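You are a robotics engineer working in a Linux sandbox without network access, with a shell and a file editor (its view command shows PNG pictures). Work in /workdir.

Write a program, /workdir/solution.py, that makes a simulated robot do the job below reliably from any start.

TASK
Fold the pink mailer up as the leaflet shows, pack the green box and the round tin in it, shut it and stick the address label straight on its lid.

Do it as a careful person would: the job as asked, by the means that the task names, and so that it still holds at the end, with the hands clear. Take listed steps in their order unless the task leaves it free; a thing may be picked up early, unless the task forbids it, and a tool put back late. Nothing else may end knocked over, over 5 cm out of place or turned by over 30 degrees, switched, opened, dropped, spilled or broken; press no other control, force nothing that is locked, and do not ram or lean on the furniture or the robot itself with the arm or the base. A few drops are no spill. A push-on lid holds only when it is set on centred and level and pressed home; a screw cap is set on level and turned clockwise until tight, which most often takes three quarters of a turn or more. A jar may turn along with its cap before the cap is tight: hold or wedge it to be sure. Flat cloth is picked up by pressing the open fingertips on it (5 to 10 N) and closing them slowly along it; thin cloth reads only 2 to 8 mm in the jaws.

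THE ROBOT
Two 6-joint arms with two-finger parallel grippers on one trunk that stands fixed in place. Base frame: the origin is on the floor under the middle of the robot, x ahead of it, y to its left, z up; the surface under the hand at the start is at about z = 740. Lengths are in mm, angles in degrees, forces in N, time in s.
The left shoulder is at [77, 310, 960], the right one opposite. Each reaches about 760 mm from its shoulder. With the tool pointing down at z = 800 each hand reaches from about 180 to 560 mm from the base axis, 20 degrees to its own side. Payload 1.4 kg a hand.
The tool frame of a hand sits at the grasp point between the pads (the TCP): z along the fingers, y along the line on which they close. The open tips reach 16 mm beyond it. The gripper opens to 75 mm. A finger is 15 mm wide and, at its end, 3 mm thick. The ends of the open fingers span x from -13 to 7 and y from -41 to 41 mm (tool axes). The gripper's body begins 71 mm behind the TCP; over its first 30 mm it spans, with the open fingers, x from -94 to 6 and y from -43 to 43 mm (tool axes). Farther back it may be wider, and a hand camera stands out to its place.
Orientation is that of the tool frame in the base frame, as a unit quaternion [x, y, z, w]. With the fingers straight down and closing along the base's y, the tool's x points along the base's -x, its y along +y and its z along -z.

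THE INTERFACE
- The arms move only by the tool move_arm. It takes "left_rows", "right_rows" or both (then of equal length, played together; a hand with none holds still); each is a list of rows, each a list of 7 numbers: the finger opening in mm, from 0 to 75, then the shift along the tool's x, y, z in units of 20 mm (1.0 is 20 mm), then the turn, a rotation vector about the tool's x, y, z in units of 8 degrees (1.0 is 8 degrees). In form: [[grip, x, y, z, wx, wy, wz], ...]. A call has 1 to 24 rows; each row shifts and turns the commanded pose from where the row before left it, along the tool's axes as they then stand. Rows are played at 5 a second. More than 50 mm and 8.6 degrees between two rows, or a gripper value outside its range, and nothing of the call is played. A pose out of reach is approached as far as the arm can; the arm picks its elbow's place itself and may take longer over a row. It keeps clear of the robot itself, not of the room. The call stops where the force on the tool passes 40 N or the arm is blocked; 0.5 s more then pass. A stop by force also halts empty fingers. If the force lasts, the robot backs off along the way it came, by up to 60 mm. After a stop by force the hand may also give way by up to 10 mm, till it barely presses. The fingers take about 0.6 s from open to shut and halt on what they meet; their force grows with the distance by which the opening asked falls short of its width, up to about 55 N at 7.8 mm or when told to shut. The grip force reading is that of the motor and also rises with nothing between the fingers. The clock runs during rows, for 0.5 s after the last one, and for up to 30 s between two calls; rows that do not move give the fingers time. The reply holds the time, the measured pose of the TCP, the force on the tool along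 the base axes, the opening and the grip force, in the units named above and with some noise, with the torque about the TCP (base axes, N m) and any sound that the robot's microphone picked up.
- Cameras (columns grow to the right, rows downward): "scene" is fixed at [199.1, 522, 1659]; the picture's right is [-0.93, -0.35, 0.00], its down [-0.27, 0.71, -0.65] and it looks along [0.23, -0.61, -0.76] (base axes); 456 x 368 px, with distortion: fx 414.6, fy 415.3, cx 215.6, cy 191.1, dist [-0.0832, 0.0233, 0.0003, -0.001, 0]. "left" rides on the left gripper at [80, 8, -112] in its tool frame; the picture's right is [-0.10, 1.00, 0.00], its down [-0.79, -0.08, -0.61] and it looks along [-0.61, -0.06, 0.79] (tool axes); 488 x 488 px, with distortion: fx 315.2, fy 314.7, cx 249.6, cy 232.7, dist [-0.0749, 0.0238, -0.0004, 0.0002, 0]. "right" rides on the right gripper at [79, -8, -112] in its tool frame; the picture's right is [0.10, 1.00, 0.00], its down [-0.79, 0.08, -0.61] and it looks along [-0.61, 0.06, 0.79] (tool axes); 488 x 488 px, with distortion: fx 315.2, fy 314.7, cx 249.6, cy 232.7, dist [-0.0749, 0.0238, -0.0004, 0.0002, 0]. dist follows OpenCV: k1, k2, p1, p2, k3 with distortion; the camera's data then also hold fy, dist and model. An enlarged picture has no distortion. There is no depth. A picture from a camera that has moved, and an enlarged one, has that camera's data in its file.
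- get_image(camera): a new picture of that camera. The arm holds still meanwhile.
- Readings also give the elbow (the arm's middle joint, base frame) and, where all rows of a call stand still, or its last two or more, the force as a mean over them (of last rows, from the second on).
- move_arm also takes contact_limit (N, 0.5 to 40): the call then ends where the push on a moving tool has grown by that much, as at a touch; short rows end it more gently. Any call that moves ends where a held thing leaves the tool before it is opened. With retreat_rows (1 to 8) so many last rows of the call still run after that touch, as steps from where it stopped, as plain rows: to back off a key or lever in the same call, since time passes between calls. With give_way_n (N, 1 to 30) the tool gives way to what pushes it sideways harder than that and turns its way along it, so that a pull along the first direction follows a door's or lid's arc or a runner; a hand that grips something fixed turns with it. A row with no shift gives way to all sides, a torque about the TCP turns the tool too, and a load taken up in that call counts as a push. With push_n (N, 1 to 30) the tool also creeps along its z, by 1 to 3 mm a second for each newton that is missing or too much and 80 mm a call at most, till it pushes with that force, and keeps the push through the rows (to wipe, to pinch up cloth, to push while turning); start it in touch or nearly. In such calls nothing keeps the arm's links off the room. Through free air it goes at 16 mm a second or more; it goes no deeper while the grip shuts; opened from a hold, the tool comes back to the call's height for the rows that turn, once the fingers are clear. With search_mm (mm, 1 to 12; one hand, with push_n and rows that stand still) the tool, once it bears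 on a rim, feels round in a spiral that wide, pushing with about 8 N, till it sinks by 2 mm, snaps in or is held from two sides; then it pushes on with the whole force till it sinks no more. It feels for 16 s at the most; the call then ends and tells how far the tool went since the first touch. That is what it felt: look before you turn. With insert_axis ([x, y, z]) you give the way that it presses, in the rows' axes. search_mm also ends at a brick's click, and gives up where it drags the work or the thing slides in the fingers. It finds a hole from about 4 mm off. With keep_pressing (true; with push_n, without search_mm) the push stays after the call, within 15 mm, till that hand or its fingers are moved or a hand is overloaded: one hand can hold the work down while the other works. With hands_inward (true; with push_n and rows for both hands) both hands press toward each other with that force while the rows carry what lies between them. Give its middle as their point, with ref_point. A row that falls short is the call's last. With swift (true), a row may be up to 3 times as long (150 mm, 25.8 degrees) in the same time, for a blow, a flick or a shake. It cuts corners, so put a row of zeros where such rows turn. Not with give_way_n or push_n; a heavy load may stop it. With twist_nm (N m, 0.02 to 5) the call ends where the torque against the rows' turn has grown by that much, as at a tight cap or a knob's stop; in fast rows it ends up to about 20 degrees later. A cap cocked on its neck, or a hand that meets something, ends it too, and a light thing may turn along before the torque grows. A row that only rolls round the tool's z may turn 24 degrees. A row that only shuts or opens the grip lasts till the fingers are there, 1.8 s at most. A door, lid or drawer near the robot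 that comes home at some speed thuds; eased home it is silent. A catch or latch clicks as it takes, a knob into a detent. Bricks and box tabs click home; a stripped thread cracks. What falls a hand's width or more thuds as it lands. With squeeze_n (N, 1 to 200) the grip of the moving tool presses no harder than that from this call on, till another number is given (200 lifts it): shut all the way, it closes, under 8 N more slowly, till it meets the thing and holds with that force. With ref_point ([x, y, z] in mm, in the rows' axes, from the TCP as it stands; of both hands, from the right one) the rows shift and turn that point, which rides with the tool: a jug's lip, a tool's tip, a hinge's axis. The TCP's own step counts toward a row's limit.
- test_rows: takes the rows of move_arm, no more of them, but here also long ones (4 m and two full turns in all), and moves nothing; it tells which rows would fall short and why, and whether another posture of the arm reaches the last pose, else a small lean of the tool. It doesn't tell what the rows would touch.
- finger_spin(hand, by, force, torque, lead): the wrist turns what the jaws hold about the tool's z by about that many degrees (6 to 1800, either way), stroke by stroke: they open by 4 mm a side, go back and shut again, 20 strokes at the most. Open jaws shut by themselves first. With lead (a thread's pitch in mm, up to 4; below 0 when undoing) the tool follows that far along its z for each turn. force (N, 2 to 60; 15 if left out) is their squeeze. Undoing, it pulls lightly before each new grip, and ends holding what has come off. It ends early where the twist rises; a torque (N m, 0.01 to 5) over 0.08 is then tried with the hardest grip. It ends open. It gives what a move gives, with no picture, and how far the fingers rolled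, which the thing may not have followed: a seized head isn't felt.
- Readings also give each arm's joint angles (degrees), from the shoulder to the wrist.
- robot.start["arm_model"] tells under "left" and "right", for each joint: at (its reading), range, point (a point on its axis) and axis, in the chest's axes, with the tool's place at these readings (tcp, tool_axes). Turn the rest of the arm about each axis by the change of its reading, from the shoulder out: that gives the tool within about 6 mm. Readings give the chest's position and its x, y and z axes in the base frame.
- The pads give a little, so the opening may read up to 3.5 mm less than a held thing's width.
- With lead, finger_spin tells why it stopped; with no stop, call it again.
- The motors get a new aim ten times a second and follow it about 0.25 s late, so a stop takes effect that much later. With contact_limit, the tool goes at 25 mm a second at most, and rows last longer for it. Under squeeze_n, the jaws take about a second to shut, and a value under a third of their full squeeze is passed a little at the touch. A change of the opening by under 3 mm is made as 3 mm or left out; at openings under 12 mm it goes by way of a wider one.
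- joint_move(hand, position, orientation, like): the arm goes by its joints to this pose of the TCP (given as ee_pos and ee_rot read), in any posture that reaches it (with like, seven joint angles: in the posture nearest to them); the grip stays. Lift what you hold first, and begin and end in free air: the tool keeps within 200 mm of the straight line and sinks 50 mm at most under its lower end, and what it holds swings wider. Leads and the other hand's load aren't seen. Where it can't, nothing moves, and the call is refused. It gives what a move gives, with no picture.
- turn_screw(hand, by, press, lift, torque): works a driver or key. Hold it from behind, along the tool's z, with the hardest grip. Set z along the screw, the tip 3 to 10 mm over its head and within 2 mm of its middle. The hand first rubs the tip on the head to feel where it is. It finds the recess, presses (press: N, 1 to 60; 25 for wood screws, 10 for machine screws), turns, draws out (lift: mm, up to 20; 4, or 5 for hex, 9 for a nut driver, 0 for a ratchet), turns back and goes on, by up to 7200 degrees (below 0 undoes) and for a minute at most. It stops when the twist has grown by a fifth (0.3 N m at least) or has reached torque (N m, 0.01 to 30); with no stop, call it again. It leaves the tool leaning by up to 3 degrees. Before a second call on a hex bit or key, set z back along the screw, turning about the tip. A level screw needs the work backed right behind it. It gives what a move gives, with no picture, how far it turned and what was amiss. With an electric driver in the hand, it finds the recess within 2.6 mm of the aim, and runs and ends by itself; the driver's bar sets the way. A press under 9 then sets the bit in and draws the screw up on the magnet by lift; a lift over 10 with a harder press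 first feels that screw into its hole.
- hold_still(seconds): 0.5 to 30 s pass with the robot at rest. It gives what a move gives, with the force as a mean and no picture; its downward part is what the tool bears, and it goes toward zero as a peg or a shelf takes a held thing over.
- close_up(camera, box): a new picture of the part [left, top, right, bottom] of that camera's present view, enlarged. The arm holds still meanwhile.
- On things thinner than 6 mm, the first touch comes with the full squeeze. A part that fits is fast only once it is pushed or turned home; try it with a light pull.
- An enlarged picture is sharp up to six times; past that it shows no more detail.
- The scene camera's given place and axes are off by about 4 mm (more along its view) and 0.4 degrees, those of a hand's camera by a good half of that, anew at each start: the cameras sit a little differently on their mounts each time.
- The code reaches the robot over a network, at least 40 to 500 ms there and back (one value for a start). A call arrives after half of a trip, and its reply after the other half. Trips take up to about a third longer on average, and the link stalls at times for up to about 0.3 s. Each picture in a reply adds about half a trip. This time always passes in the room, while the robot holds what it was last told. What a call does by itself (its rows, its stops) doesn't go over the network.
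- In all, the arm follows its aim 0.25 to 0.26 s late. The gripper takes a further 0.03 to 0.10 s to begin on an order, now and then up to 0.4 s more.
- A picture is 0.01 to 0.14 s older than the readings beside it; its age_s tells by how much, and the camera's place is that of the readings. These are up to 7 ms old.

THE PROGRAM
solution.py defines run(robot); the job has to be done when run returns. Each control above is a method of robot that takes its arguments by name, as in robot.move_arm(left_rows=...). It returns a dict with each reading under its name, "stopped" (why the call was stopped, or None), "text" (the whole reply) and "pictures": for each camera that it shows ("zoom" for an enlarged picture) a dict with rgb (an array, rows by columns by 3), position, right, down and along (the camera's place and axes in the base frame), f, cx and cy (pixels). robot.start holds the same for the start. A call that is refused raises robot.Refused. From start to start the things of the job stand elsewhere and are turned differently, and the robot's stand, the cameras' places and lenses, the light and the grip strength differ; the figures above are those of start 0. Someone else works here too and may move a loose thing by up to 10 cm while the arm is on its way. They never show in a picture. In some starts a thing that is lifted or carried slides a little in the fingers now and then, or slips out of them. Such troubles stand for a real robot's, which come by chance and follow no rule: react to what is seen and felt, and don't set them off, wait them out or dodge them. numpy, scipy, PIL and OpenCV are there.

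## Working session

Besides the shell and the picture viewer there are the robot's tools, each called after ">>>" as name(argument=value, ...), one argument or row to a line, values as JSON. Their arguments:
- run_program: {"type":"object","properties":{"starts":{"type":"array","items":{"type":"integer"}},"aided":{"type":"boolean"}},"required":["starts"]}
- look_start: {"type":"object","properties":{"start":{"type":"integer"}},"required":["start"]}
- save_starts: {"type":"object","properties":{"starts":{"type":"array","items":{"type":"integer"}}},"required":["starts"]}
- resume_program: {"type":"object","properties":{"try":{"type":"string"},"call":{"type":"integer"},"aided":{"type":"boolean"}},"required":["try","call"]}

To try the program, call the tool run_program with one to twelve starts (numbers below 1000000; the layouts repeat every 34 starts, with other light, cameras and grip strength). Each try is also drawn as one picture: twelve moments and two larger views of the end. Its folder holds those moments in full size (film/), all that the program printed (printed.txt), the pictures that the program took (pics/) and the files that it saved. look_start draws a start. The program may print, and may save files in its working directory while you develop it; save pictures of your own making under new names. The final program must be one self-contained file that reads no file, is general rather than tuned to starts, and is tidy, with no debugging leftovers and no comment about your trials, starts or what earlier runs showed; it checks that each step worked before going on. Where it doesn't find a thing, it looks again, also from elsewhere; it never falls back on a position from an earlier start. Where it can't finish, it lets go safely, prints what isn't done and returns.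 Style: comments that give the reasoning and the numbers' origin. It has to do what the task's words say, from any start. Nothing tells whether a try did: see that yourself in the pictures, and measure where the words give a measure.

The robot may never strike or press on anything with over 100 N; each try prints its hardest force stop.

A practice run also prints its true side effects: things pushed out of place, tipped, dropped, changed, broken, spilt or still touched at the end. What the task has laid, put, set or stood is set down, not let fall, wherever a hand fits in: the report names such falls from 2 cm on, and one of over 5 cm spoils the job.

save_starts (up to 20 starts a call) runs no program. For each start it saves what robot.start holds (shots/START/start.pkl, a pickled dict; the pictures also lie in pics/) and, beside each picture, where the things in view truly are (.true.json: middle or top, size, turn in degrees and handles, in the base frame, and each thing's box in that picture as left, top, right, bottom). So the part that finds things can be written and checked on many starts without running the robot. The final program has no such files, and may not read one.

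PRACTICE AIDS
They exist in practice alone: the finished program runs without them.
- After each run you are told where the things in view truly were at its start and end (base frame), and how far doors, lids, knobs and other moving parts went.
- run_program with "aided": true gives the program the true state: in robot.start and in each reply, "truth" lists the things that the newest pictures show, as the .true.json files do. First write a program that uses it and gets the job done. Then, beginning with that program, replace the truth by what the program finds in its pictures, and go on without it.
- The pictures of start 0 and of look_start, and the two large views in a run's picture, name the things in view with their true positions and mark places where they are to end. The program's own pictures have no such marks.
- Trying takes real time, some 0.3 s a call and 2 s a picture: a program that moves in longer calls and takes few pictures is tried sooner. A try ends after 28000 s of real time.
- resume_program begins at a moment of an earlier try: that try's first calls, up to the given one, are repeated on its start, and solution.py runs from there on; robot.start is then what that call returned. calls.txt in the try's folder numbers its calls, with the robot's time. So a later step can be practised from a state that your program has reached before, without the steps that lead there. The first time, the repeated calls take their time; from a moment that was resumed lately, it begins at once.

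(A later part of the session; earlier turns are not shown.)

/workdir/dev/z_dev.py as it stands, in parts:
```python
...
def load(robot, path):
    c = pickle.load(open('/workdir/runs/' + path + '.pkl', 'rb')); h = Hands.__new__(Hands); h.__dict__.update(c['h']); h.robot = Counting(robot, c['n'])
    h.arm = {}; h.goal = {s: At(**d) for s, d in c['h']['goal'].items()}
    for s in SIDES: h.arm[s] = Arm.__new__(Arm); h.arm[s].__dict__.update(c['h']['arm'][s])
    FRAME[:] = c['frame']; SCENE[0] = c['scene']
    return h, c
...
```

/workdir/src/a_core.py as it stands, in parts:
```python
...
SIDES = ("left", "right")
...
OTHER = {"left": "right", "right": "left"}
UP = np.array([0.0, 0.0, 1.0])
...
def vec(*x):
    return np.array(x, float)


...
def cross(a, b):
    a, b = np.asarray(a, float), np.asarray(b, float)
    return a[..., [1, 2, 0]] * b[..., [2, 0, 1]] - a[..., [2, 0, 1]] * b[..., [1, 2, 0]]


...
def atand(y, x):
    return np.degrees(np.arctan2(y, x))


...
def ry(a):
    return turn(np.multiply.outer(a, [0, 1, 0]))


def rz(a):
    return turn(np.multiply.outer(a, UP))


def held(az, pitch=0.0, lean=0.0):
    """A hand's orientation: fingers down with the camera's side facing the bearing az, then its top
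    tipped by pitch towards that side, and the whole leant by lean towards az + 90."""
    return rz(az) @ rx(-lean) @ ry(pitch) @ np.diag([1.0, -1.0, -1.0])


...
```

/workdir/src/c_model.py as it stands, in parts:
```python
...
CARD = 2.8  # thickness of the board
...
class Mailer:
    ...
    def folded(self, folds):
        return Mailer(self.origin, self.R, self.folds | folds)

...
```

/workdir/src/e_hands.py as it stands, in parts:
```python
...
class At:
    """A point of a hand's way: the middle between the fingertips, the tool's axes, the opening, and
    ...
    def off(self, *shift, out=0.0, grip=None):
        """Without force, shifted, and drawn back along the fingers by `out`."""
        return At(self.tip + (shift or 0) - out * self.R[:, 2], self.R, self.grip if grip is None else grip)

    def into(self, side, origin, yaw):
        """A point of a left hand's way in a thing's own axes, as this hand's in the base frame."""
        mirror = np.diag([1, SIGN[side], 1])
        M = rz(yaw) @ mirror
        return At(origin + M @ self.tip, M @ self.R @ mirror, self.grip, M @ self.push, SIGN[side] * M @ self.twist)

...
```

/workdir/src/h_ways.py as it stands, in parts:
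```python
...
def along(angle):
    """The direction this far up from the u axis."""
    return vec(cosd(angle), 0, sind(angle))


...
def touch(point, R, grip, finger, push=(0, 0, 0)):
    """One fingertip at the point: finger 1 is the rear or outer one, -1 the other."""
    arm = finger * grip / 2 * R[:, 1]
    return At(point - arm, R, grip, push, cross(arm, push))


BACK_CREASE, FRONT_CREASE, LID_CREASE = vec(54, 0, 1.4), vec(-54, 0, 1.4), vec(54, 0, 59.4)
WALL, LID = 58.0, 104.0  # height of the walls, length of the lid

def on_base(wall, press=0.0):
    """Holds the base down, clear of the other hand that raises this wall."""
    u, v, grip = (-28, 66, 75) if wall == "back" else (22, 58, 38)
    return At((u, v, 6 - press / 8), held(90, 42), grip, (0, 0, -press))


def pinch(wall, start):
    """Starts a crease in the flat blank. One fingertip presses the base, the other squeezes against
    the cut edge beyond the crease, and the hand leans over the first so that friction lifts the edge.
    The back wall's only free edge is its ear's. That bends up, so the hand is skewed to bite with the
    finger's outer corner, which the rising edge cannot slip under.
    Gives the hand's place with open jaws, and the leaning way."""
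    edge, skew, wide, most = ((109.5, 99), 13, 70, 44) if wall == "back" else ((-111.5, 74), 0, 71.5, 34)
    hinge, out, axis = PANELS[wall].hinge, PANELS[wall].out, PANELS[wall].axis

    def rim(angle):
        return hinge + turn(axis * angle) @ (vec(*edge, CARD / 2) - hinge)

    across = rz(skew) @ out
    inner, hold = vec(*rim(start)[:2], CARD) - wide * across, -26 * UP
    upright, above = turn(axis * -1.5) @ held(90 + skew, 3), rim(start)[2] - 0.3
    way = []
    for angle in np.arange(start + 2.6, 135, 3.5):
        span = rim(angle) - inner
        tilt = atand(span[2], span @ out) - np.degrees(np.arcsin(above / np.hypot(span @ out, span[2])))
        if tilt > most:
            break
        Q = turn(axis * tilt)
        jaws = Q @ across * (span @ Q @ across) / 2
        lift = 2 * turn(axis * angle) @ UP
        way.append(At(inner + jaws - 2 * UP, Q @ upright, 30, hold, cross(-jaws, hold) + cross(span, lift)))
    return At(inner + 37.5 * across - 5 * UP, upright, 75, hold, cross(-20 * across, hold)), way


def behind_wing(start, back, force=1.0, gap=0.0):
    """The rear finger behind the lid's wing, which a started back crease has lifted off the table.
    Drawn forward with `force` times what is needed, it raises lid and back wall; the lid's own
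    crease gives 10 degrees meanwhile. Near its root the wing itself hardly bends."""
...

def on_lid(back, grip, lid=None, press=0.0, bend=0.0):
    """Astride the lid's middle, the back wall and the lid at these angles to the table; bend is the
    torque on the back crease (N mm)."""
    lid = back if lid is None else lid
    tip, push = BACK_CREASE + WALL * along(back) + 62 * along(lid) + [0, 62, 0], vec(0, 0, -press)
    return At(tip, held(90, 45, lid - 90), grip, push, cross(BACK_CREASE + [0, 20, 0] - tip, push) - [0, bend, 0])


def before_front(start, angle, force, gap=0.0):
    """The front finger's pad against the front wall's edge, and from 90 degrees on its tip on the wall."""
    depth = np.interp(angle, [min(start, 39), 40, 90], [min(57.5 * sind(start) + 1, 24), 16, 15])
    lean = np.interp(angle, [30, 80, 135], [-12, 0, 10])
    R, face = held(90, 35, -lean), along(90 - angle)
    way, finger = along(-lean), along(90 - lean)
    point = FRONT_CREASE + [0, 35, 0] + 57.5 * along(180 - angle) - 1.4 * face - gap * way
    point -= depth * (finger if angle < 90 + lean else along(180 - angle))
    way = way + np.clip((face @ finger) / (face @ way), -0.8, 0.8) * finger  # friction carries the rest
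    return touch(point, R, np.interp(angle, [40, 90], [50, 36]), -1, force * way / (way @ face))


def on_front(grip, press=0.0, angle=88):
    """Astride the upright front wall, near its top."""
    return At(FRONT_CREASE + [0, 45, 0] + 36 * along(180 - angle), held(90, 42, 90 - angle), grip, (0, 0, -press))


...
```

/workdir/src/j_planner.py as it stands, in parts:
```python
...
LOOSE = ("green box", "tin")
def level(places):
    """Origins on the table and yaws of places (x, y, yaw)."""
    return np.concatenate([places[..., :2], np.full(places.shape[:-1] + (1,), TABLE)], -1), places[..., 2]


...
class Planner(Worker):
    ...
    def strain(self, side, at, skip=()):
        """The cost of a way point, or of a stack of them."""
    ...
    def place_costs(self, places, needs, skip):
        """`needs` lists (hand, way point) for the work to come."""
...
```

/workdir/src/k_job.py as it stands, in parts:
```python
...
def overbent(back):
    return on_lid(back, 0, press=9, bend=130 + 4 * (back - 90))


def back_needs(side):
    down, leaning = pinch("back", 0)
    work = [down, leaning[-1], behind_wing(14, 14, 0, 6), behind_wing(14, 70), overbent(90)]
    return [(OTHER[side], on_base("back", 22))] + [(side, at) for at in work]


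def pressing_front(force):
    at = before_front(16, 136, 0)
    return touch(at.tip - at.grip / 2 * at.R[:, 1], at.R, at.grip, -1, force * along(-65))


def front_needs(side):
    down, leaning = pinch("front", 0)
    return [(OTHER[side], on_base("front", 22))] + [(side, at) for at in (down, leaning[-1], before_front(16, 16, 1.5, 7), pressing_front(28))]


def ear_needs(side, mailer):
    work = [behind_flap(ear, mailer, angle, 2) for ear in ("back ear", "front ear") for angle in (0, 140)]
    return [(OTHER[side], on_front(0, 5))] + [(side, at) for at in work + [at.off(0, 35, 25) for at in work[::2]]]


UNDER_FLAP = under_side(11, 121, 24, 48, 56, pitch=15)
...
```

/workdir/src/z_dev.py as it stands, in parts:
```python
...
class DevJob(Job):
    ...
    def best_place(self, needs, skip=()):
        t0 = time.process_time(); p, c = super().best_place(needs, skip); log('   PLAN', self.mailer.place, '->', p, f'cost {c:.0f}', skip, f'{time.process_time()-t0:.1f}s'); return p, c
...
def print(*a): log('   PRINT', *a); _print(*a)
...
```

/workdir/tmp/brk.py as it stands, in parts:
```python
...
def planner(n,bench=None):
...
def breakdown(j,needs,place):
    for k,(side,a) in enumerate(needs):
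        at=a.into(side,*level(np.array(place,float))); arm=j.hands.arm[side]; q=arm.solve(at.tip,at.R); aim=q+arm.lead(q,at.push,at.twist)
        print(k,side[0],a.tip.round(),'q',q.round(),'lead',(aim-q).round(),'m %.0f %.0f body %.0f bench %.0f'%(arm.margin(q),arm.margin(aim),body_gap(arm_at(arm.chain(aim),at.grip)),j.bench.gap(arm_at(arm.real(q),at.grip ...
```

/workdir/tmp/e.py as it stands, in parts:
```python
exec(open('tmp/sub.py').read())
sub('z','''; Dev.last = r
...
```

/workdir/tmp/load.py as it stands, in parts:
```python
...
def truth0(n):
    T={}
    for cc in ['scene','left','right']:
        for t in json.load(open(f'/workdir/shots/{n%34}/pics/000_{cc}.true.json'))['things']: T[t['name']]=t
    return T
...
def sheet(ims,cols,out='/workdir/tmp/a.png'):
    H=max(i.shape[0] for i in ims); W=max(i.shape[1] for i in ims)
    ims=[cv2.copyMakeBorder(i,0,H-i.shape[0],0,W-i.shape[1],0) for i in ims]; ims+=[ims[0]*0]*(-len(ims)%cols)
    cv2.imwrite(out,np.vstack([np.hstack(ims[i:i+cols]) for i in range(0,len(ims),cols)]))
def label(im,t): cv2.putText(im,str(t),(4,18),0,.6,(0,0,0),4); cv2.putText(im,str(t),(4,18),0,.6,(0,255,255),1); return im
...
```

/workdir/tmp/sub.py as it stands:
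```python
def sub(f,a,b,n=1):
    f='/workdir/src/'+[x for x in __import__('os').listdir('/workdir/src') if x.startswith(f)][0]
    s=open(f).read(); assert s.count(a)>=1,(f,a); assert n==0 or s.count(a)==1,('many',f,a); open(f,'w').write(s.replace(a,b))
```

```bash
cd /workdir; cp -r src old/src_ctx6 2>/dev/null; cat > tmp/p1.py <<'EOF'
exec(open('tmp/sub.py').read())
s=open('src/h_ways.py').read()
a=s.index('def on_base('); b=s.index('def on_lid(')
s=s[:a]+'''def on_base(wall, press=0.0):
    """Holds the base down, clear of the other hand that raises this wall. For the lid's swing over
    the base, the hand stands on the side flap instead."""
    u, v, grip = {"back": (-28, 42, 75), "front": (22, 58, 38), "lid": (0, 165, 75)}[wall]
    return At((u, v, 6 - press / 8), held(90, 42), grip, (0, 0, -press))


def pinch(press):
    """Lifts the lid of the flat blank by a good 10 degrees, which is as far as friction can be trusted.
    One fingertip presses the base, the other squeezes against the back ear's cut edge, and the hand
    leans over the first. The ear bends up too, so the hand is skewed by 11 degrees to bite with the
    finger's outer corner, which the rising edge cannot slip under.
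    Gives the hand's place with open jaws, and the leaning way."""
    edge, across, hold = vec(109.5, 99, CARD / 2), rz(11)[:, 0], -press * UP
    inner, upright = edge + UP * CARD / 2 - 70 * across, ry(1.5) @ held(101, 3)
    way = []
    for angle in np.linspace(3, 19, 6):
        span = BACK_CREASE + ry(-angle) @ (edge - BACK_CREASE) - inner
        Q = ry(-1 - atand(span[2], span[0]))
        jaws = Q @ across * (span @ Q @ across) / 2
        way.append(At(inner + jaws - 2 * UP, Q @ upright, 30, hold, cross(-jaws, hold) + cross(span, 2 * along(90 + angle))))
    return At(inner + 37.5 * across - 5 * UP, upright, 75, hold, cross(-20 * across, hold)), way


def under_wing(back, force=1.0, inward=0.0):
    """The lower finger under the lid's wing, with `force` times what it takes to hold the back wall at
    this angle. As the lid rises the hand rolls, until that finger stands behind the lid with only its
    tip touching; then it can slide `inward`. The lid's own crease gives some 10 degrees."""
    lid = back + force * np.interp(back, [12, 45], [0, 10])
    slant, dip, v, under = (np.interp(lid, [12, 35, 60, 85], values) for values in
                            ([0, 15, 32, 45], [45, 30, 12, -10], [108, 100, 96, 92], [17, 14, 6, 1.4]))
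    point = BACK_CREASE + WALL * along(back) + 64 * along(lid) + under * along(lid - 90) + [0, v - inward, 0]
    return touch(point, ry(-lid) @ rz(-slant) @ held(180, 0, dip - 90), np.interp(lid, [35, 85], [60, 45]), 1,
                 force * np.interp(back, [12, 80], [1, 2.2]) * along(lid + 90))


'''+s[b:]
a=s.index('def before_front('); b=s.index('def on_front(')
s=s[:a]+'''def before_front(angle, force, gap=0.0):
    """The front finger's pad under the front wall's edge, and from 90 degrees on its tip on the wall."""
    depth, lean, pitch, grip = (np.interp(angle, [30, 55, 90, 135], values) for values in
                                ([29, 18, 15, 15], [-40, -14, 2, 10], [20, 35, 35, 35], [75, 50, 36, 36]))
    face, way, finger = along(90 - angle), along(-lean), along(90 - lean)
    point = FRONT_CREASE + [0, 35, 0] + 57.5 * along(180 - angle) - 1.4 * face - gap * way
    point -= depth * (finger if angle < 90 + lean else along(180 - angle))
    way = way + np.clip((face @ finger) / (face @ way), -0.8, 0.8) * finger  # friction carries the rest
    return touch(point, held(90, pitch, -lean), grip, -1, force * way / (way @ face))


'''+s[b:]
open('src/h_ways.py','w').write(s)
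s=open('src/k_job.py').read()
a=s.index('def back_needs('); b=s.index('def ear_needs(')
s=s[:a]+'''def back_needs(side):
    down, leaning = pinch(20)
    work = [under_wing(12, 0).off(0, 35, 4), under_wing(12), under_wing(45), under_wing(78, 1, 30), overbent(100)]
    return [(OTHER[side], at) for at in (down, leaning[-1], on_base("back", 20))] + [(side, at) for at in work]


def overbend_needs(side):
    return [(OTHER[side], on_base("lid", 12))] + [(side, at) for at in (on_lid(60, 0), overbent(100), overbent(140))]


def pressing_front(force):
    at = before_front(136, 0)
    return touch(at.tip - at.grip / 2 * at.R[:, 1], at.R, at.grip, -1, force * along(-65))


def front_needs(side):
    holds = [on_lid(62, 0).off(0, 0, 42), on_base("front", 22)]
    return [(OTHER[side], at) for at in holds] + [(side, at) for at in (before_front(30, 0).off(-25, 0, 8), before_front(30, 2), pressing_front(28))]


'''+s[b:]
open('src/k_job.py','w').write(s)
EOF
python3 tmp/p1.py; cat > tmp/t1.py <<'EOF'
exec(open('tmp/brk.py').read())
for n in range(0,34):
    j=planner(n); here=j.mailer.place; out=f'{n} {here.round()}'
    for side in SIDES:
        p,c=j.best_place(back_needs(side)); out+=f' | {side[0]} stay {j.place_costs(here[None],back_needs(side),())[0]:.0f} {(p-here).round()} {c:.0f}'
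    if n%3==0:
        j.mailer=j.mailer.folded({'back':66})
        for side in SIDES:
            p,c=j.best_place(overbend_needs(side)); out+=f'\n      {side[0]} over {p.round()} {c:.0f}'
            p,c=j.best_place(front_needs(side)); out+=f' front {p.round()} {c:.0f}'
    print(out)
EOF
python3 tmp/t1.py
```

```text
0 [363. -50.  19.] | l stay 13 [ -5.   0. -11.] 2 | r stay 2366 [ -5.   0. -11.] 2
      l over [400. -26.  17.] 4 front [372. -75. -16.] 6
      r over [438. -75. -24.] 16 front [372. -50.   9.] 2
1 [381. -84.  16.] | l stay 2 [0. 0. 0.] 2 | r stay 2861 [-39.  92.  -4.] 33
2 [346.  55.   3.] | l stay 5 [0. 0. 0.] 5 | r stay 1259 [-14.  83.   2.] 4
3 [308. -15. -21.] | l stay 725 [ 0.  3. 21.] 39 | r stay 852 [ 12. 108.  13.] 86
      l over [358. -20.   4.] 89 front [372. -12. -12.] 4
      r over [388.  12. -12.] 5 front [372.  30.  12.] 7
4 [359. -36.  -9.] | l stay 3 [0. 0. 0.] 3 | r stay 483 [-1. 28.  9.] 2
5 [338. -79.   2.] | l stay 11 [-10.  -4.   1.] 1 | r stay 834 [-6. 54.  5.] 6
6 [361.  15. -12.] | l stay 145 [-13. -24.   1.] 2 | r stay 723 [-23.  60. -15.] 23
      l over [388.   8.  12.] 6 front [361.  15. -12.] 8
      r over [388.  12. -12.] 2 front [372.  12.  12.] 4
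7 [248. 101.   1.] | l stay 2187 [72. 12. -1.] 93 | r stay 2018 [54.  2. -1.] 232
8 [341.   7.   5.] | l stay 0 [0. 0. 0.] 0 | r stay 1338 [ 7. 78.  0.] 93
9 [269.  58.  11.] | l stay 1172 [59. 29. -4.] 28 | r stay 1810 [ 33.  54. -11.] 100
      l over [332. -63.   0.] 319 front [360.  20. -21.] 10
      r over [388.  20. -16.] 34 front [360.  84.  21.] 8
10 [318. -14.  29.] | l stay 204 [32.  2.  3.] 9 | r stay 3275 [  2.   6. -26.] 203
11 [254.   8.  -9.] | l stay 2500 [ 58. 122.   9.] 198 | r stay 2392 [44. 92.  9.] 439
12 [287. 158. -14.] | l stay 1142 [ 33. -18.  14.] 3 | r stay 761 [41.  4.  9.] 4
      l over [350. -66.   5.] 179 front [372.  58.  -9.] 6
      r over [388.  38. -15.] 20 front [360. 140.  21.] 10
13 [ 387. -132.   -2.] | l stay 106 [-9.  2.  2.] 1 | r stay 2240 [-75.  86.   2.] 17
14 [321. -39.   4.] | l stay 4 [0. 0. 0.] 4 | r stay 99 [7. 2. 3.] 33
15 [292.  85.  -9.] | l stay 585 [28. 56.  6.] 15 | r stay 1161 [28. 56.  9.] 11
      l over [430. 112.  24.] 181 front [388.  55. -21.] 8
      r over [372.  67. -12.] 31 front [360. 112.  21.] 9
16 [367.  27.   2.] | l stay 33 [ -9. -15.  -2.] 1 | r stay 254 [-19.  20.   6.] 2
17 [341.  26. -20.] | l stay 1229 [-9.  4. 12.] 2 | r stay 566 [-13.  49.  20.] 4
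18 [361.   5. -10.] | l stay 20 [-13.   7.   2.] 1 | r stay 1078 [-41.  90.  10.] 95
      l over [380.  -8.   9.] 5 front [361.   5. -10.] 10
      r over [410. -58. -27.] 10 front [372.   0.   9.] 3
19 [223.  42.  22.] | l stay 4088 [105.  42. -11.] 54 | r stay 6531 [105. 100. -31.] 120
20 [311.  -7. -17.] | l stay 366 [  1. -38.  17.] 16 | r stay 704 [ 9. 16. 20.] 65
21 [291. -22.  -6.] | l stay 500 [ 29. 142.   6.] 198 | r stay 1106 [ 21. 134.   6.] 204
      l over [398.  46.  29.] 55 front [372. -20. -12.] 5
      r over [390. -10. -13.] 7 front [372.  18.  12.] 6
22 [263.  41.  -8.] | l stay 1832 [ 49. 117.   8.] 230 | r stay 1586 [27. 42.  8.] 312
23 [313. -69. -18.] | l stay 561 [-1.  2. 18.] 14 | r stay 1319 [-1. 86. 18.] 18
24 [232.  50.  -2.] | l stay 3256 [80. 70.  2.] 216 | r stay 3044 [ 88. 112.  -7.] 233
      l over [368.  18.   7.] 193 front [372.  50.  -9.] 7
      r over [402.   8. -21.] 12 front [372.  26.  12.] 8
25 [285.  62. -21.] | l stay 1434 [27. 62. 21.] 118 | r stay 1542 [23. 76. 21.] 67
26 [415.  54.  38.] | l stay 1728 [-27.  -4. -34.] 5 | r stay 78117 [-67.   1. -30.] 6
27 [245.  32.  20.] | l stay 2492 [ 67.  72. -20.] 61 | r stay 4202 [ 75. 110. -29.] 121
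      l over [418. 100.  21.] 390 front [372.  30. -21.] 12
      r over [372.  50. -16.] 70 front [362. 138.  21.] 9
28 [358. -22.  31.] | l stay 7 [0. 0. 0.] 7 | r stay 11049 [-46. 125. -30.] 82
29 [343.  20.   4.] | l stay 0 [0. 0. 0.] 0 | r stay 50 [-3. 27. -1.] 1
30 [ 350. -115.   15.] | l stay 94 [ 0. 14. -6.] 2 | r stay 1259 [ 30. 277. -19.] 103
      l over [438.  67.  24.] 106 front [ 360. -112.  -21.] 7
      r over [438. -67. -21.] 12 front [372. -46.   9.] 94
31 [222.  97.   2.] | l stay 3743 [106. -14.   7.] 10 | r stay 4113 [76.  8. -2.] 212
32 [ 291. -116.   17.] | l stay 634 [ 21. 246. -17.] 126 | r stay 1433 [ 29. 286. -17.] 123
33 [314.  82.  14.] | l stay 168 [18.  2. -6.] 2 | r stay 287 [14. 56. -9.] 6
      l over [350. -38.   5.] 158 front [372.  50. -13.] 7
      r over [388.  58. -12.] 7 front [362. 124.  21.] 6
```

```bash
cd /workdir; cat > tmp/t1.py <<'EOF'
exec(open('tmp/brk.py').read())
for n in (11,21,24,14):
    j=planner(n); here=j.mailer.place
    for side in SIDES:
        p,c=j.best_place(back_needs(side)); p2,c2=j.best_place(back_needs(side),LOOSE)
        print(n,side,here,p,c,'| skip loose',p2,c2)
    if n in (21,14): breakdown(j,back_needs('left'),[310,-20,0])
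print({k:b.centre for k,b in j.bench.blocks.items()})
EOF
python3 tmp/t1.py
```

```text
11 left [254.   8.  -9.] [312. 130.   0.] 198.11340633304522 | skip loose [308. 142.   0.] 63.31799029415189
11 right [254.   8.  -9.] [298.  100.5   0. ] 438.8339508004025 | skip loose [318. 178.  -8.] 60.862278463205136
21 left [291. -22.  -6.] [320.  120.5   0. ] 197.96429930935662 | skip loose [312. 150.   0.] 31.0845038989083
21 right [291. -22.  -6.] [312.  112.5   0. ] 204.10016149174015 | skip loose [312. 150.   0.] 30.125206635109834
0 r [78. 93. -2.] q [ 33.  44.  97.  38.  87. -46.] lead [ 0.  5.  2. -5. -1. -0.] m 36 37 body 139 bench 46 cost 0
1 r [73. 92. 10.] q [ 38.  34. 115.  18.  96. -42.] lead [-0.  5.  3. -0. -2.  1.] m 44 46 body 140 bench 64 cost 0
2 r [-28.  42.   4.] q [ 34.  24. 145. -15.  56. -48.] lead [ 0.  4.  3. 10.  8. -0.] m 30 28 body 25 bench 89 cost 0
3 l [172. 122.  35.] q [ 9. 49. 92. 18. 47. 12.] lead [0. 0. 0. 0. 0. 0.] m 33 33 body 140 bench 95 cost 0
4 l [172.  87.  31.] q [13. 51. 91. 14. 49. 18.] lead [ 0. -0. -0.  0. -1.  0.] m 33 33 body 138 bench 77 cost 0
5 l [115.  90. 103.] q [ 14.  36. 100.  27.  33. -38.] lead [ 0. -0.  0.  1. -1.  0.] m 31 30 body 159 bench 113 cost 0
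6 l [ 48.  65. 126.] q [ 25.  25. 104.  42.  44. -64.] lead [ 0.  0.  0.  3. -1.  1.] m 39 39 body 164 bench 155 cost 0
7 l [ 33.  62. 120.] q [ 32.   8. 131.   6.  57. -52.] lead [0. 2. 2. 7. 4. 0.] m 44 42 body 116 bench 133 cost 0
24 left [232.  50.  -2.] [312.  120.5   0. ] 215.91047017840336 | skip loose [320. 142.   0.] 8.016314027960977
24 right [232.  50.  -2.] [320. 162.  -9.] 233.1238204410756 | skip loose [328. 170. -12.] 27.410583253426715
14 left [321. -39.   4.] [321. -39.   4.] 4.351711583064543 | skip loose [321. -39.   4.] 3.7908170424500285
14 right [321. -39.   4.] [328.  -37.5   7. ] 33.442013389863 | skip loose [320.   0.   0.] 1.9605127362504926
0 r [78. 93. -2.] q [ 33.  44.  97.  38.  87. -46.] lead [ 0.  5.  2. -5. -1. -0.] m 36 37 body 139 bench 76 cost 0
1 r [73. 92. 10.] q [ 38.  34. 115.  18.  96. -42.] lead [-0.  5.  3. -0. -2.  1.] m 44 46 body 141 bench 101 cost 0
2 r [-28.  42.   4.] q [ 34.  24. 144. -15.  56. -48.] lead [ 0.  4.  3. 10.  8. -0.] m 31 28 body 25 bench 130 cost 0
3 l [172. 122.  35.] q [ 9. 49. 92. 18. 47. 12.] lead [0. 0. 0. 0. 0. 0.] m 33 33 body 140 bench 33 cost 0
4 l [172.  87.  31.] q [13. 51. 91. 14. 49. 18.] lead [ 0. -0. -0.  0. -1.  0.] m 33 33 body 138 bench 48 cost 0
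5 l [115.  90. 103.] q [ 14.  36. 100.  27.  33. -38.] lead [ 0. -0.  0.  1. -1.  0.] m 31 30 body 159 bench 77 cost 0
6 l [ 48.  65. 126.] q [ 25.  25. 104.  42.  44. -64.] lead [ 0.  0.  0.  3. -1.  1.] m 39 39 body 164 bench 122 cost 0
7 l [ 33.  62. 120.] q [ 32.   8. 131.   6.  57. -52.] lead [0. 2. 2. 7. 4. 0.] m 44 41 body 116 bench 118 cost 0
{'green box': array([362., 203., 749.]), 'tin': array([467. , 218. , 748.5]), 'label': array([ 453. , -302. ,  815.3]), 'feeder': array([ 495.47, -308.73,  777.3 ])}
```

```bash
cd /workdir; grep -ah SURVEY runs/08[09]*/log.txt runs/079*/log.txt | sed -E "s/gauge .* edge/edge/; s/\{.*//" | sort -u | head -20; ls runs/*/data.pkl | tr '\n' ' '; python3 - <<'EOF'
exec(open('tmp/load.py').read())
T=truth0(11); print([k for k in T if not k.startswith('pink mailer ')])
import pickle
D=pickle.load(open(sorted(glob.glob('runs/078*/data.pkl'))[0],'rb')); print(D.keys())
EOF
```

```text
SURVEY [219.6 100.7   3. ] edge 214.00000000000003 
SURVEY [252.5  38.9  -7.8] edge 170.0 
SURVEY [274.3  59.   10.9] edge 190.0 
SURVEY [320.8 -43.    4.1] edge 210.0 
SURVEY [320.9 -43.    4.1] edge 210.0 
SURVEY [321.2 -43.3   4. ] edge 210.0 
SURVEY [323.5 -71.    2.8] edge 160.0 
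SURVEY [323.5 -71.7   2.8] edge 160.0 
SURVEY [323.6 -71.3   2.9] edge 160.0 
SURVEY [343.8  25.1 -20.1] edge 210.0 
SURVEY [344.2 -15.7  31.9] edge 190.0 
SURVEY [344.4 -15.5  31.9] edge 190.0 
SURVEY [344.6 -15.5  31.9] edge 190.0 
SURVEY [412.1  53.6  37.5] edge 260.0 
runs/075_start34/data.pkl runs/075_start35/data.pkl runs/075_start37/data.pkl runs/075_start41/data.pkl runs/075_start43/data.pkl runs/075_start47/data.pkl runs/075_start51/data.pkl runs/075_start53/data.pkl runs/075_start56/data.pkl runs/075_start60/data.pkl runs/075_start61/data.pkl runs/075_start65/data.pkl runs/076_start37/data.pkl runs/076_start53/data.pkl runs/077_start37/data.pkl runs/077_start53/data.pkl runs/077_start65/data.pkl runs/078_start101/data.pkl runs/078_start75/data.pkl runs/078_start80/data.pkl runs/078_start81/data.pkl runs/078_start83/data.pkl runs/078_start85/data.pkl runs/078_start87/data.pkl runs/078_start94/data.pkl runs/078_start98/data.pkl ['pink mailer', 'green box', 'round tin', 'address label']
dict_keys(['start', 'lags'])
```

```bash
cd /workdir; python3 - <<'EOF'
exec(open('tmp/load.py').read())
ims=[]
for n in (31,11,21,24,19,26):
    im=cv2.imread(f'shots/{n}/pics/000_scene.png'); im=cv2.resize(im[60:368,0:400],None,fx=1.3,fy=1.3,interpolation=cv2.INTER_CUBIC); ims.append(label(im,n))
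sheet(ims,3)
EOF
```

```text
(no output)
```

View /workdir/tmp/a.png

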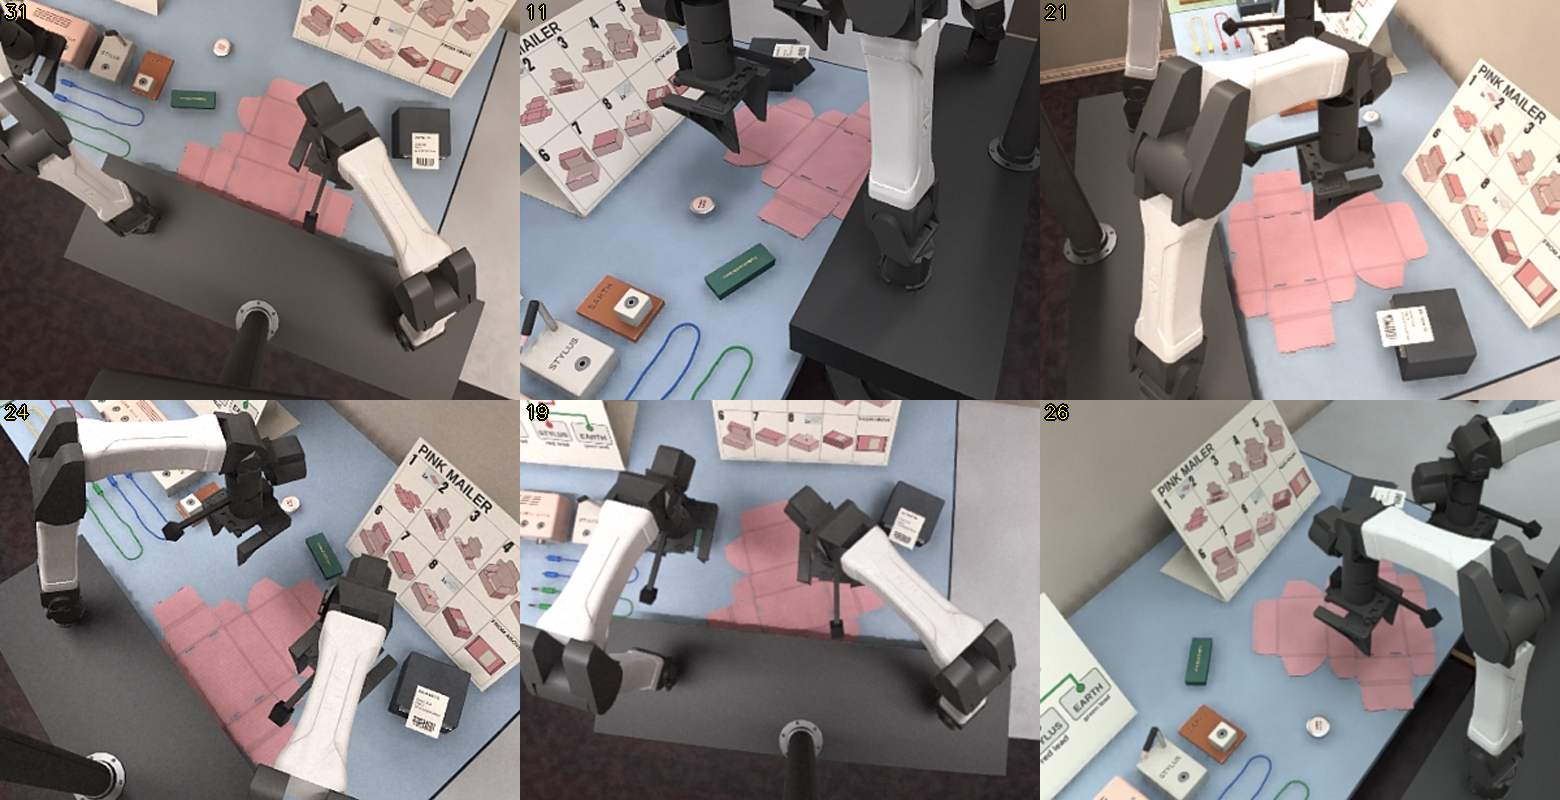

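```bash
cd /workdir; cat > tmp/t1.py <<'EOF'
exec(open('tmp/brk.py').read())
def needs(side,hp,haz=90):
    down, leaning = pinch(20)
    work = [under_wing(12, 0).off(0, 30, 4), under_wing(12), under_wing(45), under_wing(76, 1, 30), on_lid(80,0,press=3,bend=200)]
    return [(OTHER[side], at) for at in (down, leaning[-1], At((5,55,4),held(haz,hp),50,(0,0,-16)))] + [(side, at) for at in work]
for n in range(0,34):
    j=planner(n); here=j.mailer.place; out=f'{n} {here.round()}'
    for side in SIDES:
        c=[j.strain(s,at.into(s,*level(here))) for s,at in needs(side,15)]; c2=[j.strain(s,at.into(s,*level(here)),LOOSE) for s,at in needs(side,15)]
        out+=f' | {side[0]} '+' '.join('%.0f'%x for x in c)+(' (%.0f)'%sum(c2) if sum(c2)<sum(c)-3 else '')
    print(out)
EOF
python3 tmp/t1.py
```

```text
0 [363. -50.  19.] | l 0 0 0 4 0 0 0 0 (0) | r 0 0 0 789 598 770 314 37
1 [381. -84.  16.] | l 0 0 0 0 0 0 0 0 | r 0 0 0 943 711 910 424 86
2 [346.  55.   3.] | l 0 0 0 0 0 0 0 0 | r 0 0 0 722 533 0 0 0
3 [308. -15. -21.] | l 0 0 0 22 16 0 6 0 | r 0 0 0 214 348 0 0 0
4 [359. -36.  -9.] | l 0 0 0 1 1 0 0 0 | r 0 0 0 330 56 0 0 0
5 [338. -79.   2.] | l 0 0 0 0 0 0 0 0 | r 0 0 0 588 235 0 0 0
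6 [361.  15. -12.] | l 0 0 0 89 33 0 9 0 | r 0 0 0 450 290 0 0 0
7 [248. 101.   1.] | l 0 0 0 119 30 0 0 0 (0) | r 0 0 0 0 0 0 0 0
8 [341.   7.   5.] | l 0 0 0 0 0 0 0 0 | r 0 0 0 658 584 0 0 0
9 [269.  58.  11.] | l 0 0 0 46 1 0 0 0 (0) | r 0 0 0 9 1 0 0 0
10 [318. -14.  29.] | l 0 0 0 0 0 0 0 0 | r 0 0 0 804 600 876 348 53
11 [254.   8.  -9.] | l 0 0 0 0 0 0 0 0 | r 0 0 0 278 407 0 0 0
12 [287. 158. -14.] | l 0 0 0 0 0 113 53 0 | r 0 0 0 93 0 0 0 0
13 [ 387. -132.   -2.] | l 0 0 0 16 87 0 0 0 | r 685 0 0 797 689 0 2 0
14 [321. -39.   4.] | l 0 0 0 0 0 0 0 0 | r 0 0 0 53 0 0 0 0
15 [292.  85.  -9.] | l 0 0 0 0 0 0 0 0 | r 0 0 0 588 188 0 0 0
16 [367.  27.   2.] | l 0 0 0 12 0 0 0 0 (0) | r 0 0 0 204 5 0 0 0
17 [341.  26. -20.] | l 0 0 0 452 330 365 135 0 | r 0 0 0 215 348 0 0 0
18 [361.   5. -10.] | l 0 0 0 10 2 0 0 0 | r 0 0 0 492 575 0 0 0
19 [223.  42.  22.] | l 0 0 14 10 0 0 0 0 (14) | r 0 121 388 0 0 0 0 0
20 [311.  -7. -17.] | l 0 0 0 0 0 0 0 0 | r 0 0 0 273 223 0 0 0
21 [291. -22.  -6.] | l 0 0 0 0 0 0 0 0 | r 0 0 0 588 184 0 0 0
22 [263.  41.  -8.] | l 0 0 0 0 0 0 0 0 | r 0 0 0 330 30 0 0 0
23 [313. -69. -18.] | l 0 0 0 88 71 0 0 0 | r 0 0 0 483 575 0 0 0
24 [232.  50.  -2.] | l 0 0 4 0 0 0 0 0 | r 0 0 1 1 0 0 0 0
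25 [285.  62. -21.] | l 0 0 0 0 0 12 10 0 | r 0 0 0 330 385 0 0 0
26 [415.  54.  38.] | l 1717 1 0 0 0 0 0 0 | r 0 0 0 26572 22817 20947 8701 8467
27 [245.  32.  20.] | l 0 0 0 0 0 0 0 0 | r 0 0 65 9 0 0 0 0
28 [358. -22.  31.] | l 0 0 0 0 0 0 0 0 | r 0 0 0 4021 2898 2417 1651 915
29 [343.  20.   4.] | l 0 0 0 0 0 0 0 0 | r 0 0 0 22 0 0 0 0
30 [ 350. -115.   15.] | l 0 0 0 0 0 0 0 0 | r 0 0 0 393 122 507 184 8
31 [222.  97.   2.] | l 0 0 23 0 0 0 0 0 | r 0 0 56 0 0 0 0 0
32 [ 291. -116.   17.] | l 0 0 0 0 0 0 0 0 | r 0 0 0 239 130 62 28 0
33 [314.  82.  14.] | l 0 0 0 27 0 0 0 0 (0) | r 0 0 0 47 12 0 0 0
```

```bash
cd /workdir; python3 - <<'EOF'
exec(open('tmp/sub.py').read())
sub('h','def under_wing(back, force=1.0, inward=0.0):','def under_wing(back, force=1.0, inward=0.0, slant=0.0):')
sub('h','([0, 15, 32, 45], [45','([slant, 15 + slant / 2, 32, 45], [45')
EOF
cat > tmp/t1.py <<'EOF'
exec(open('tmp/brk.py').read())
def needs(side,sl):
    return [(side, at) for at in [under_wing(12, 0,0,sl).off(0, 30, 4), under_wing(12,1,0,sl), under_wing(45,1,0,sl), under_wing(76, 1, 30)]]
for n in (6,13,17,23,12,25,3):
    j=planner(n); here=j.mailer.place; out=f'{n} {here.round()}'
    for sl in (0,-20,-35):
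        c=[j.strain(s,at.into(s,*level(here))) for s,at in needs('left',sl)]
        out+=f' | '+' '.join('%.0f'%x for x in c)
    print(out)
    if n in (17,12): breakdown(j,needs('left',0),here)
EOF
python3 tmp/t1.py
```

```text
6 [361.  15. -12.] | 89 33 0 9 | 8 0 0 9 | 16 2 0 9
13 [ 387. -132.   -2.] | 16 87 0 0 | 0 0 0 0 | 0 0 0 0
17 [341.  26. -20.] | 452 330 365 135 | 0 0 259 135 | 0 0 201 135
0 l [172. 117.  35.] q [ 11.  87.   3.  76.  44. -12.] lead [0. 0. 0. 0. 0. 0.] m -11 -11 body 73 bench 76 cost 452
1 l [172.  87.  31.] q [14. 88. 10. 72. 44. -8.] lead [ 0. -0. -0.  0. -1.  0.] m -8 -8 body 73 bench 56 cost 330
2 l [115.  90. 103.] q [ 13.  75.  25.  95.  33. -77.] lead [ 0. -0.  0.  2. -0.  0.] m -7 -9 body 96 bench 78 cost 365
3 l [ 52.  65. 126.] q [  20.   52.   60.   87.   45. -100.] lead [0. 0. 0. 3. 0. 1.] m 1 -2 body 136 bench 124 cost 135
23 [313. -69. -18.] | 88 71 0 0 | 0 0 0 0 | 0 0 0 0
12 [287. 158. -14.] | 0 0 113 53 | 0 0 120 53 | 0 0 126 53
0 l [172. 117.  35.] q [ -6.  62.  65.  61.  44. -29.] lead [0. 0. 0. 0. 0. 0.] m 20 20 body 120 bench 40 cost 0
1 l [172.  87.  31.] q [ -3.  59.  72.  54.  44. -24.] lead [-0. -0. -0.  1. -0.  0.] m 23 23 body 125 bench 39 cost 0
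2 l [115.  90. 103.] q [ -5.  52.  73.  87.  38. -96.] lead [-0. -0.  0.  2.  0.  0.] m 1 -1 body 136 bench 78 cost 113
3 l [ 52.  65. 126.] q [   1.   33.   94.   82.   51. -115.] lead [0. 0. 0. 3. 1. 1.] m 3 3 body 154 bench 122 cost 53
25 [285.  62. -21.] | 0 0 12 10 | 0 0 8 10 | 0 0 6 10
3 [308. -15. -21.] | 22 16 0 6 | 0 0 0 6 | 0 0 0 6
```

```bash
cd /workdir; python3 - <<'EOF'
exec(open('tmp/sub.py').read())
sub('h','def under_wing(back, force=1.0, inward=0.0, slant=0.0):','def under_wing(back, force=1.0, inward=0.0):')
sub('h','([slant, 15 + slant / 2, 32, 45], [45','([-20, 5, 32, 45], [45')
EOF
cat > tmp/t1.py <<'EOF'
exec(open('tmp/brk.py').read())
H={'none':None,'az180':At((-15,178,4),held(180,10),40,(0,0,-12)),'az140':At((-15,190,4),held(135,15),30,(0,0,-12)),'base':At((-28,66,4),held(90,42),75,(0,0,-12))}
for n in range(0,34,2):
    j=planner(n); here=j.mailer.place; out=f'{n} {here.round()}'; j.mailer=j.mailer.folded({'back':66})
    for k,h in H.items():
        needs=[('left',at) for at in (on_lid(62,0),overbent(100),overbent(140))]+([('right',h)] if h else [])
        p,c=j.best_place(needs); out+=f' | {k} {p.round().astype(int)} {c:.0f}'
    print(out)
breakdown(j,needs,[380,0,0])
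EOF
python3 tmp/t1.py
```

```text
0 [363. -50.  19.] | none [402 -50  13] 3 | az180 [402 -50  13] 3 | az140 [402 -50  13] 3 | base [402 -50  13] 3
2 [346.  55.   3.] | none [358 -38   3] 98 | az180 [358 -38   3] 104 | az140 [358 -38   3] 98 | base [358 -38   3] 98
4 [359. -36.  -9.] | none [402 -38  13] 5 | az180 [402 -28  13] 5 | az140 [402 -28  13] 5 | base [402 -28  13] 5
6 [361.  15. -12.] | none [402  12  13] 5 | az180 [402  10  13] 5 | az140 [402  10  13] 5 | base [402  10  13] 5
8 [341.   7.   5.] | none [392   0  12] 4 | az180 [380 -30   9] 5 | az140 [388  -8   9] 3 | base [392   0  12] 4
10 [318. -14.  29.] | none [410 -46  32] 11 | az180 [410 -46  35] 13 | az140 [410 -46  32] 11 | base [398 -20  35] 48
12 [287. 158. -14.] | none [398  18  15] 104 | az180 [350 -38   0] 149 | az140 [350 -38   0] 134 | base [350 -38   0] 134
14 [321. -39.   4.] | none [400 -30  35] 24 | az180 [358 -50   3] 96 | az140 [370 -46   5] 27 | base [368 -50   4] 28
16 [367.  27.   2.] | none [410  30  16] 5 | az180 [418  55  24] 9 | az140 [400  12  12] 3 | base [392   8  12] 3
18 [361.   5. -10.] | none [402  10  13] 5 | az180 [380 -67   9] 7 | az140 [392   0  12] 4 | base [402  10  13] 5
20 [311.  -7. -17.] | none [402  -8  13] 8 | az180 [398  10  13] 8 | az140 [398  10  13] 8 | base [398  10  13] 8
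22 [263.  41.  -8.] | none [402  38  21] 12 | az180 [398  46  29] 19 | az140 [398  46  29] 19 | base [388  28  15] 34
24 [232.  50.  -2.] | none [418  38  16] 11 | az180 [402  47  24] 15 | az140 [402  55  27] 18 | base [418  63  19] 29
26 [415.  54.  38.] | none [415  54  38] 10 | az180 [415  54  38] 10 | az140 [415  54  38] 10 | base [415  54  38] 10
28 [358. -22.  31.] | none [392 -20  12] 4 | az180 [388 -12   9] 4 | az140 [392  12  15] 6 | base [392 -20  12] 4
30 [ 350. -115.   15.] | none [ 402 -112   16] 96 | az180 [438  12  23] 72 | az140 [438  12  23] 72 | base [400 -30  12] 95
32 [ 291. -116.   17.] | none [402 -46  13] 111 | az180 [422 -20  20] 118 | az140 [438 -12  20] 125 | base [410   0  12] 149
0 l [110.  62. 107.] q [ 16.  79.   3.  99.  40. -68.] lead [0. 0. 0. 0. 0. 0.] m -11 -11 body 89 bench 91 cost 449
1 l [ 33.  62. 120.] q [ 23.  19. 116.  16.  53. -61.] lead [0. 3. 2. 6. 5. 0.] m 45 46 body 165 bench 111 cost 0
2 l [-38.  62.  79.] q [ 41.  22. 165. -70.  80. -64.] lead [ 0.  3.  2. 15. -0.  3.] m 10 8 body 23 bench 67 cost 5
3 r [-28.  66.   4.] q [ 26.  32. 128.  -2.  53. -56.] lead [ 0.  3.  2.  5.  5. -0.] m 47 45 body 111 bench 41 cost 0
```

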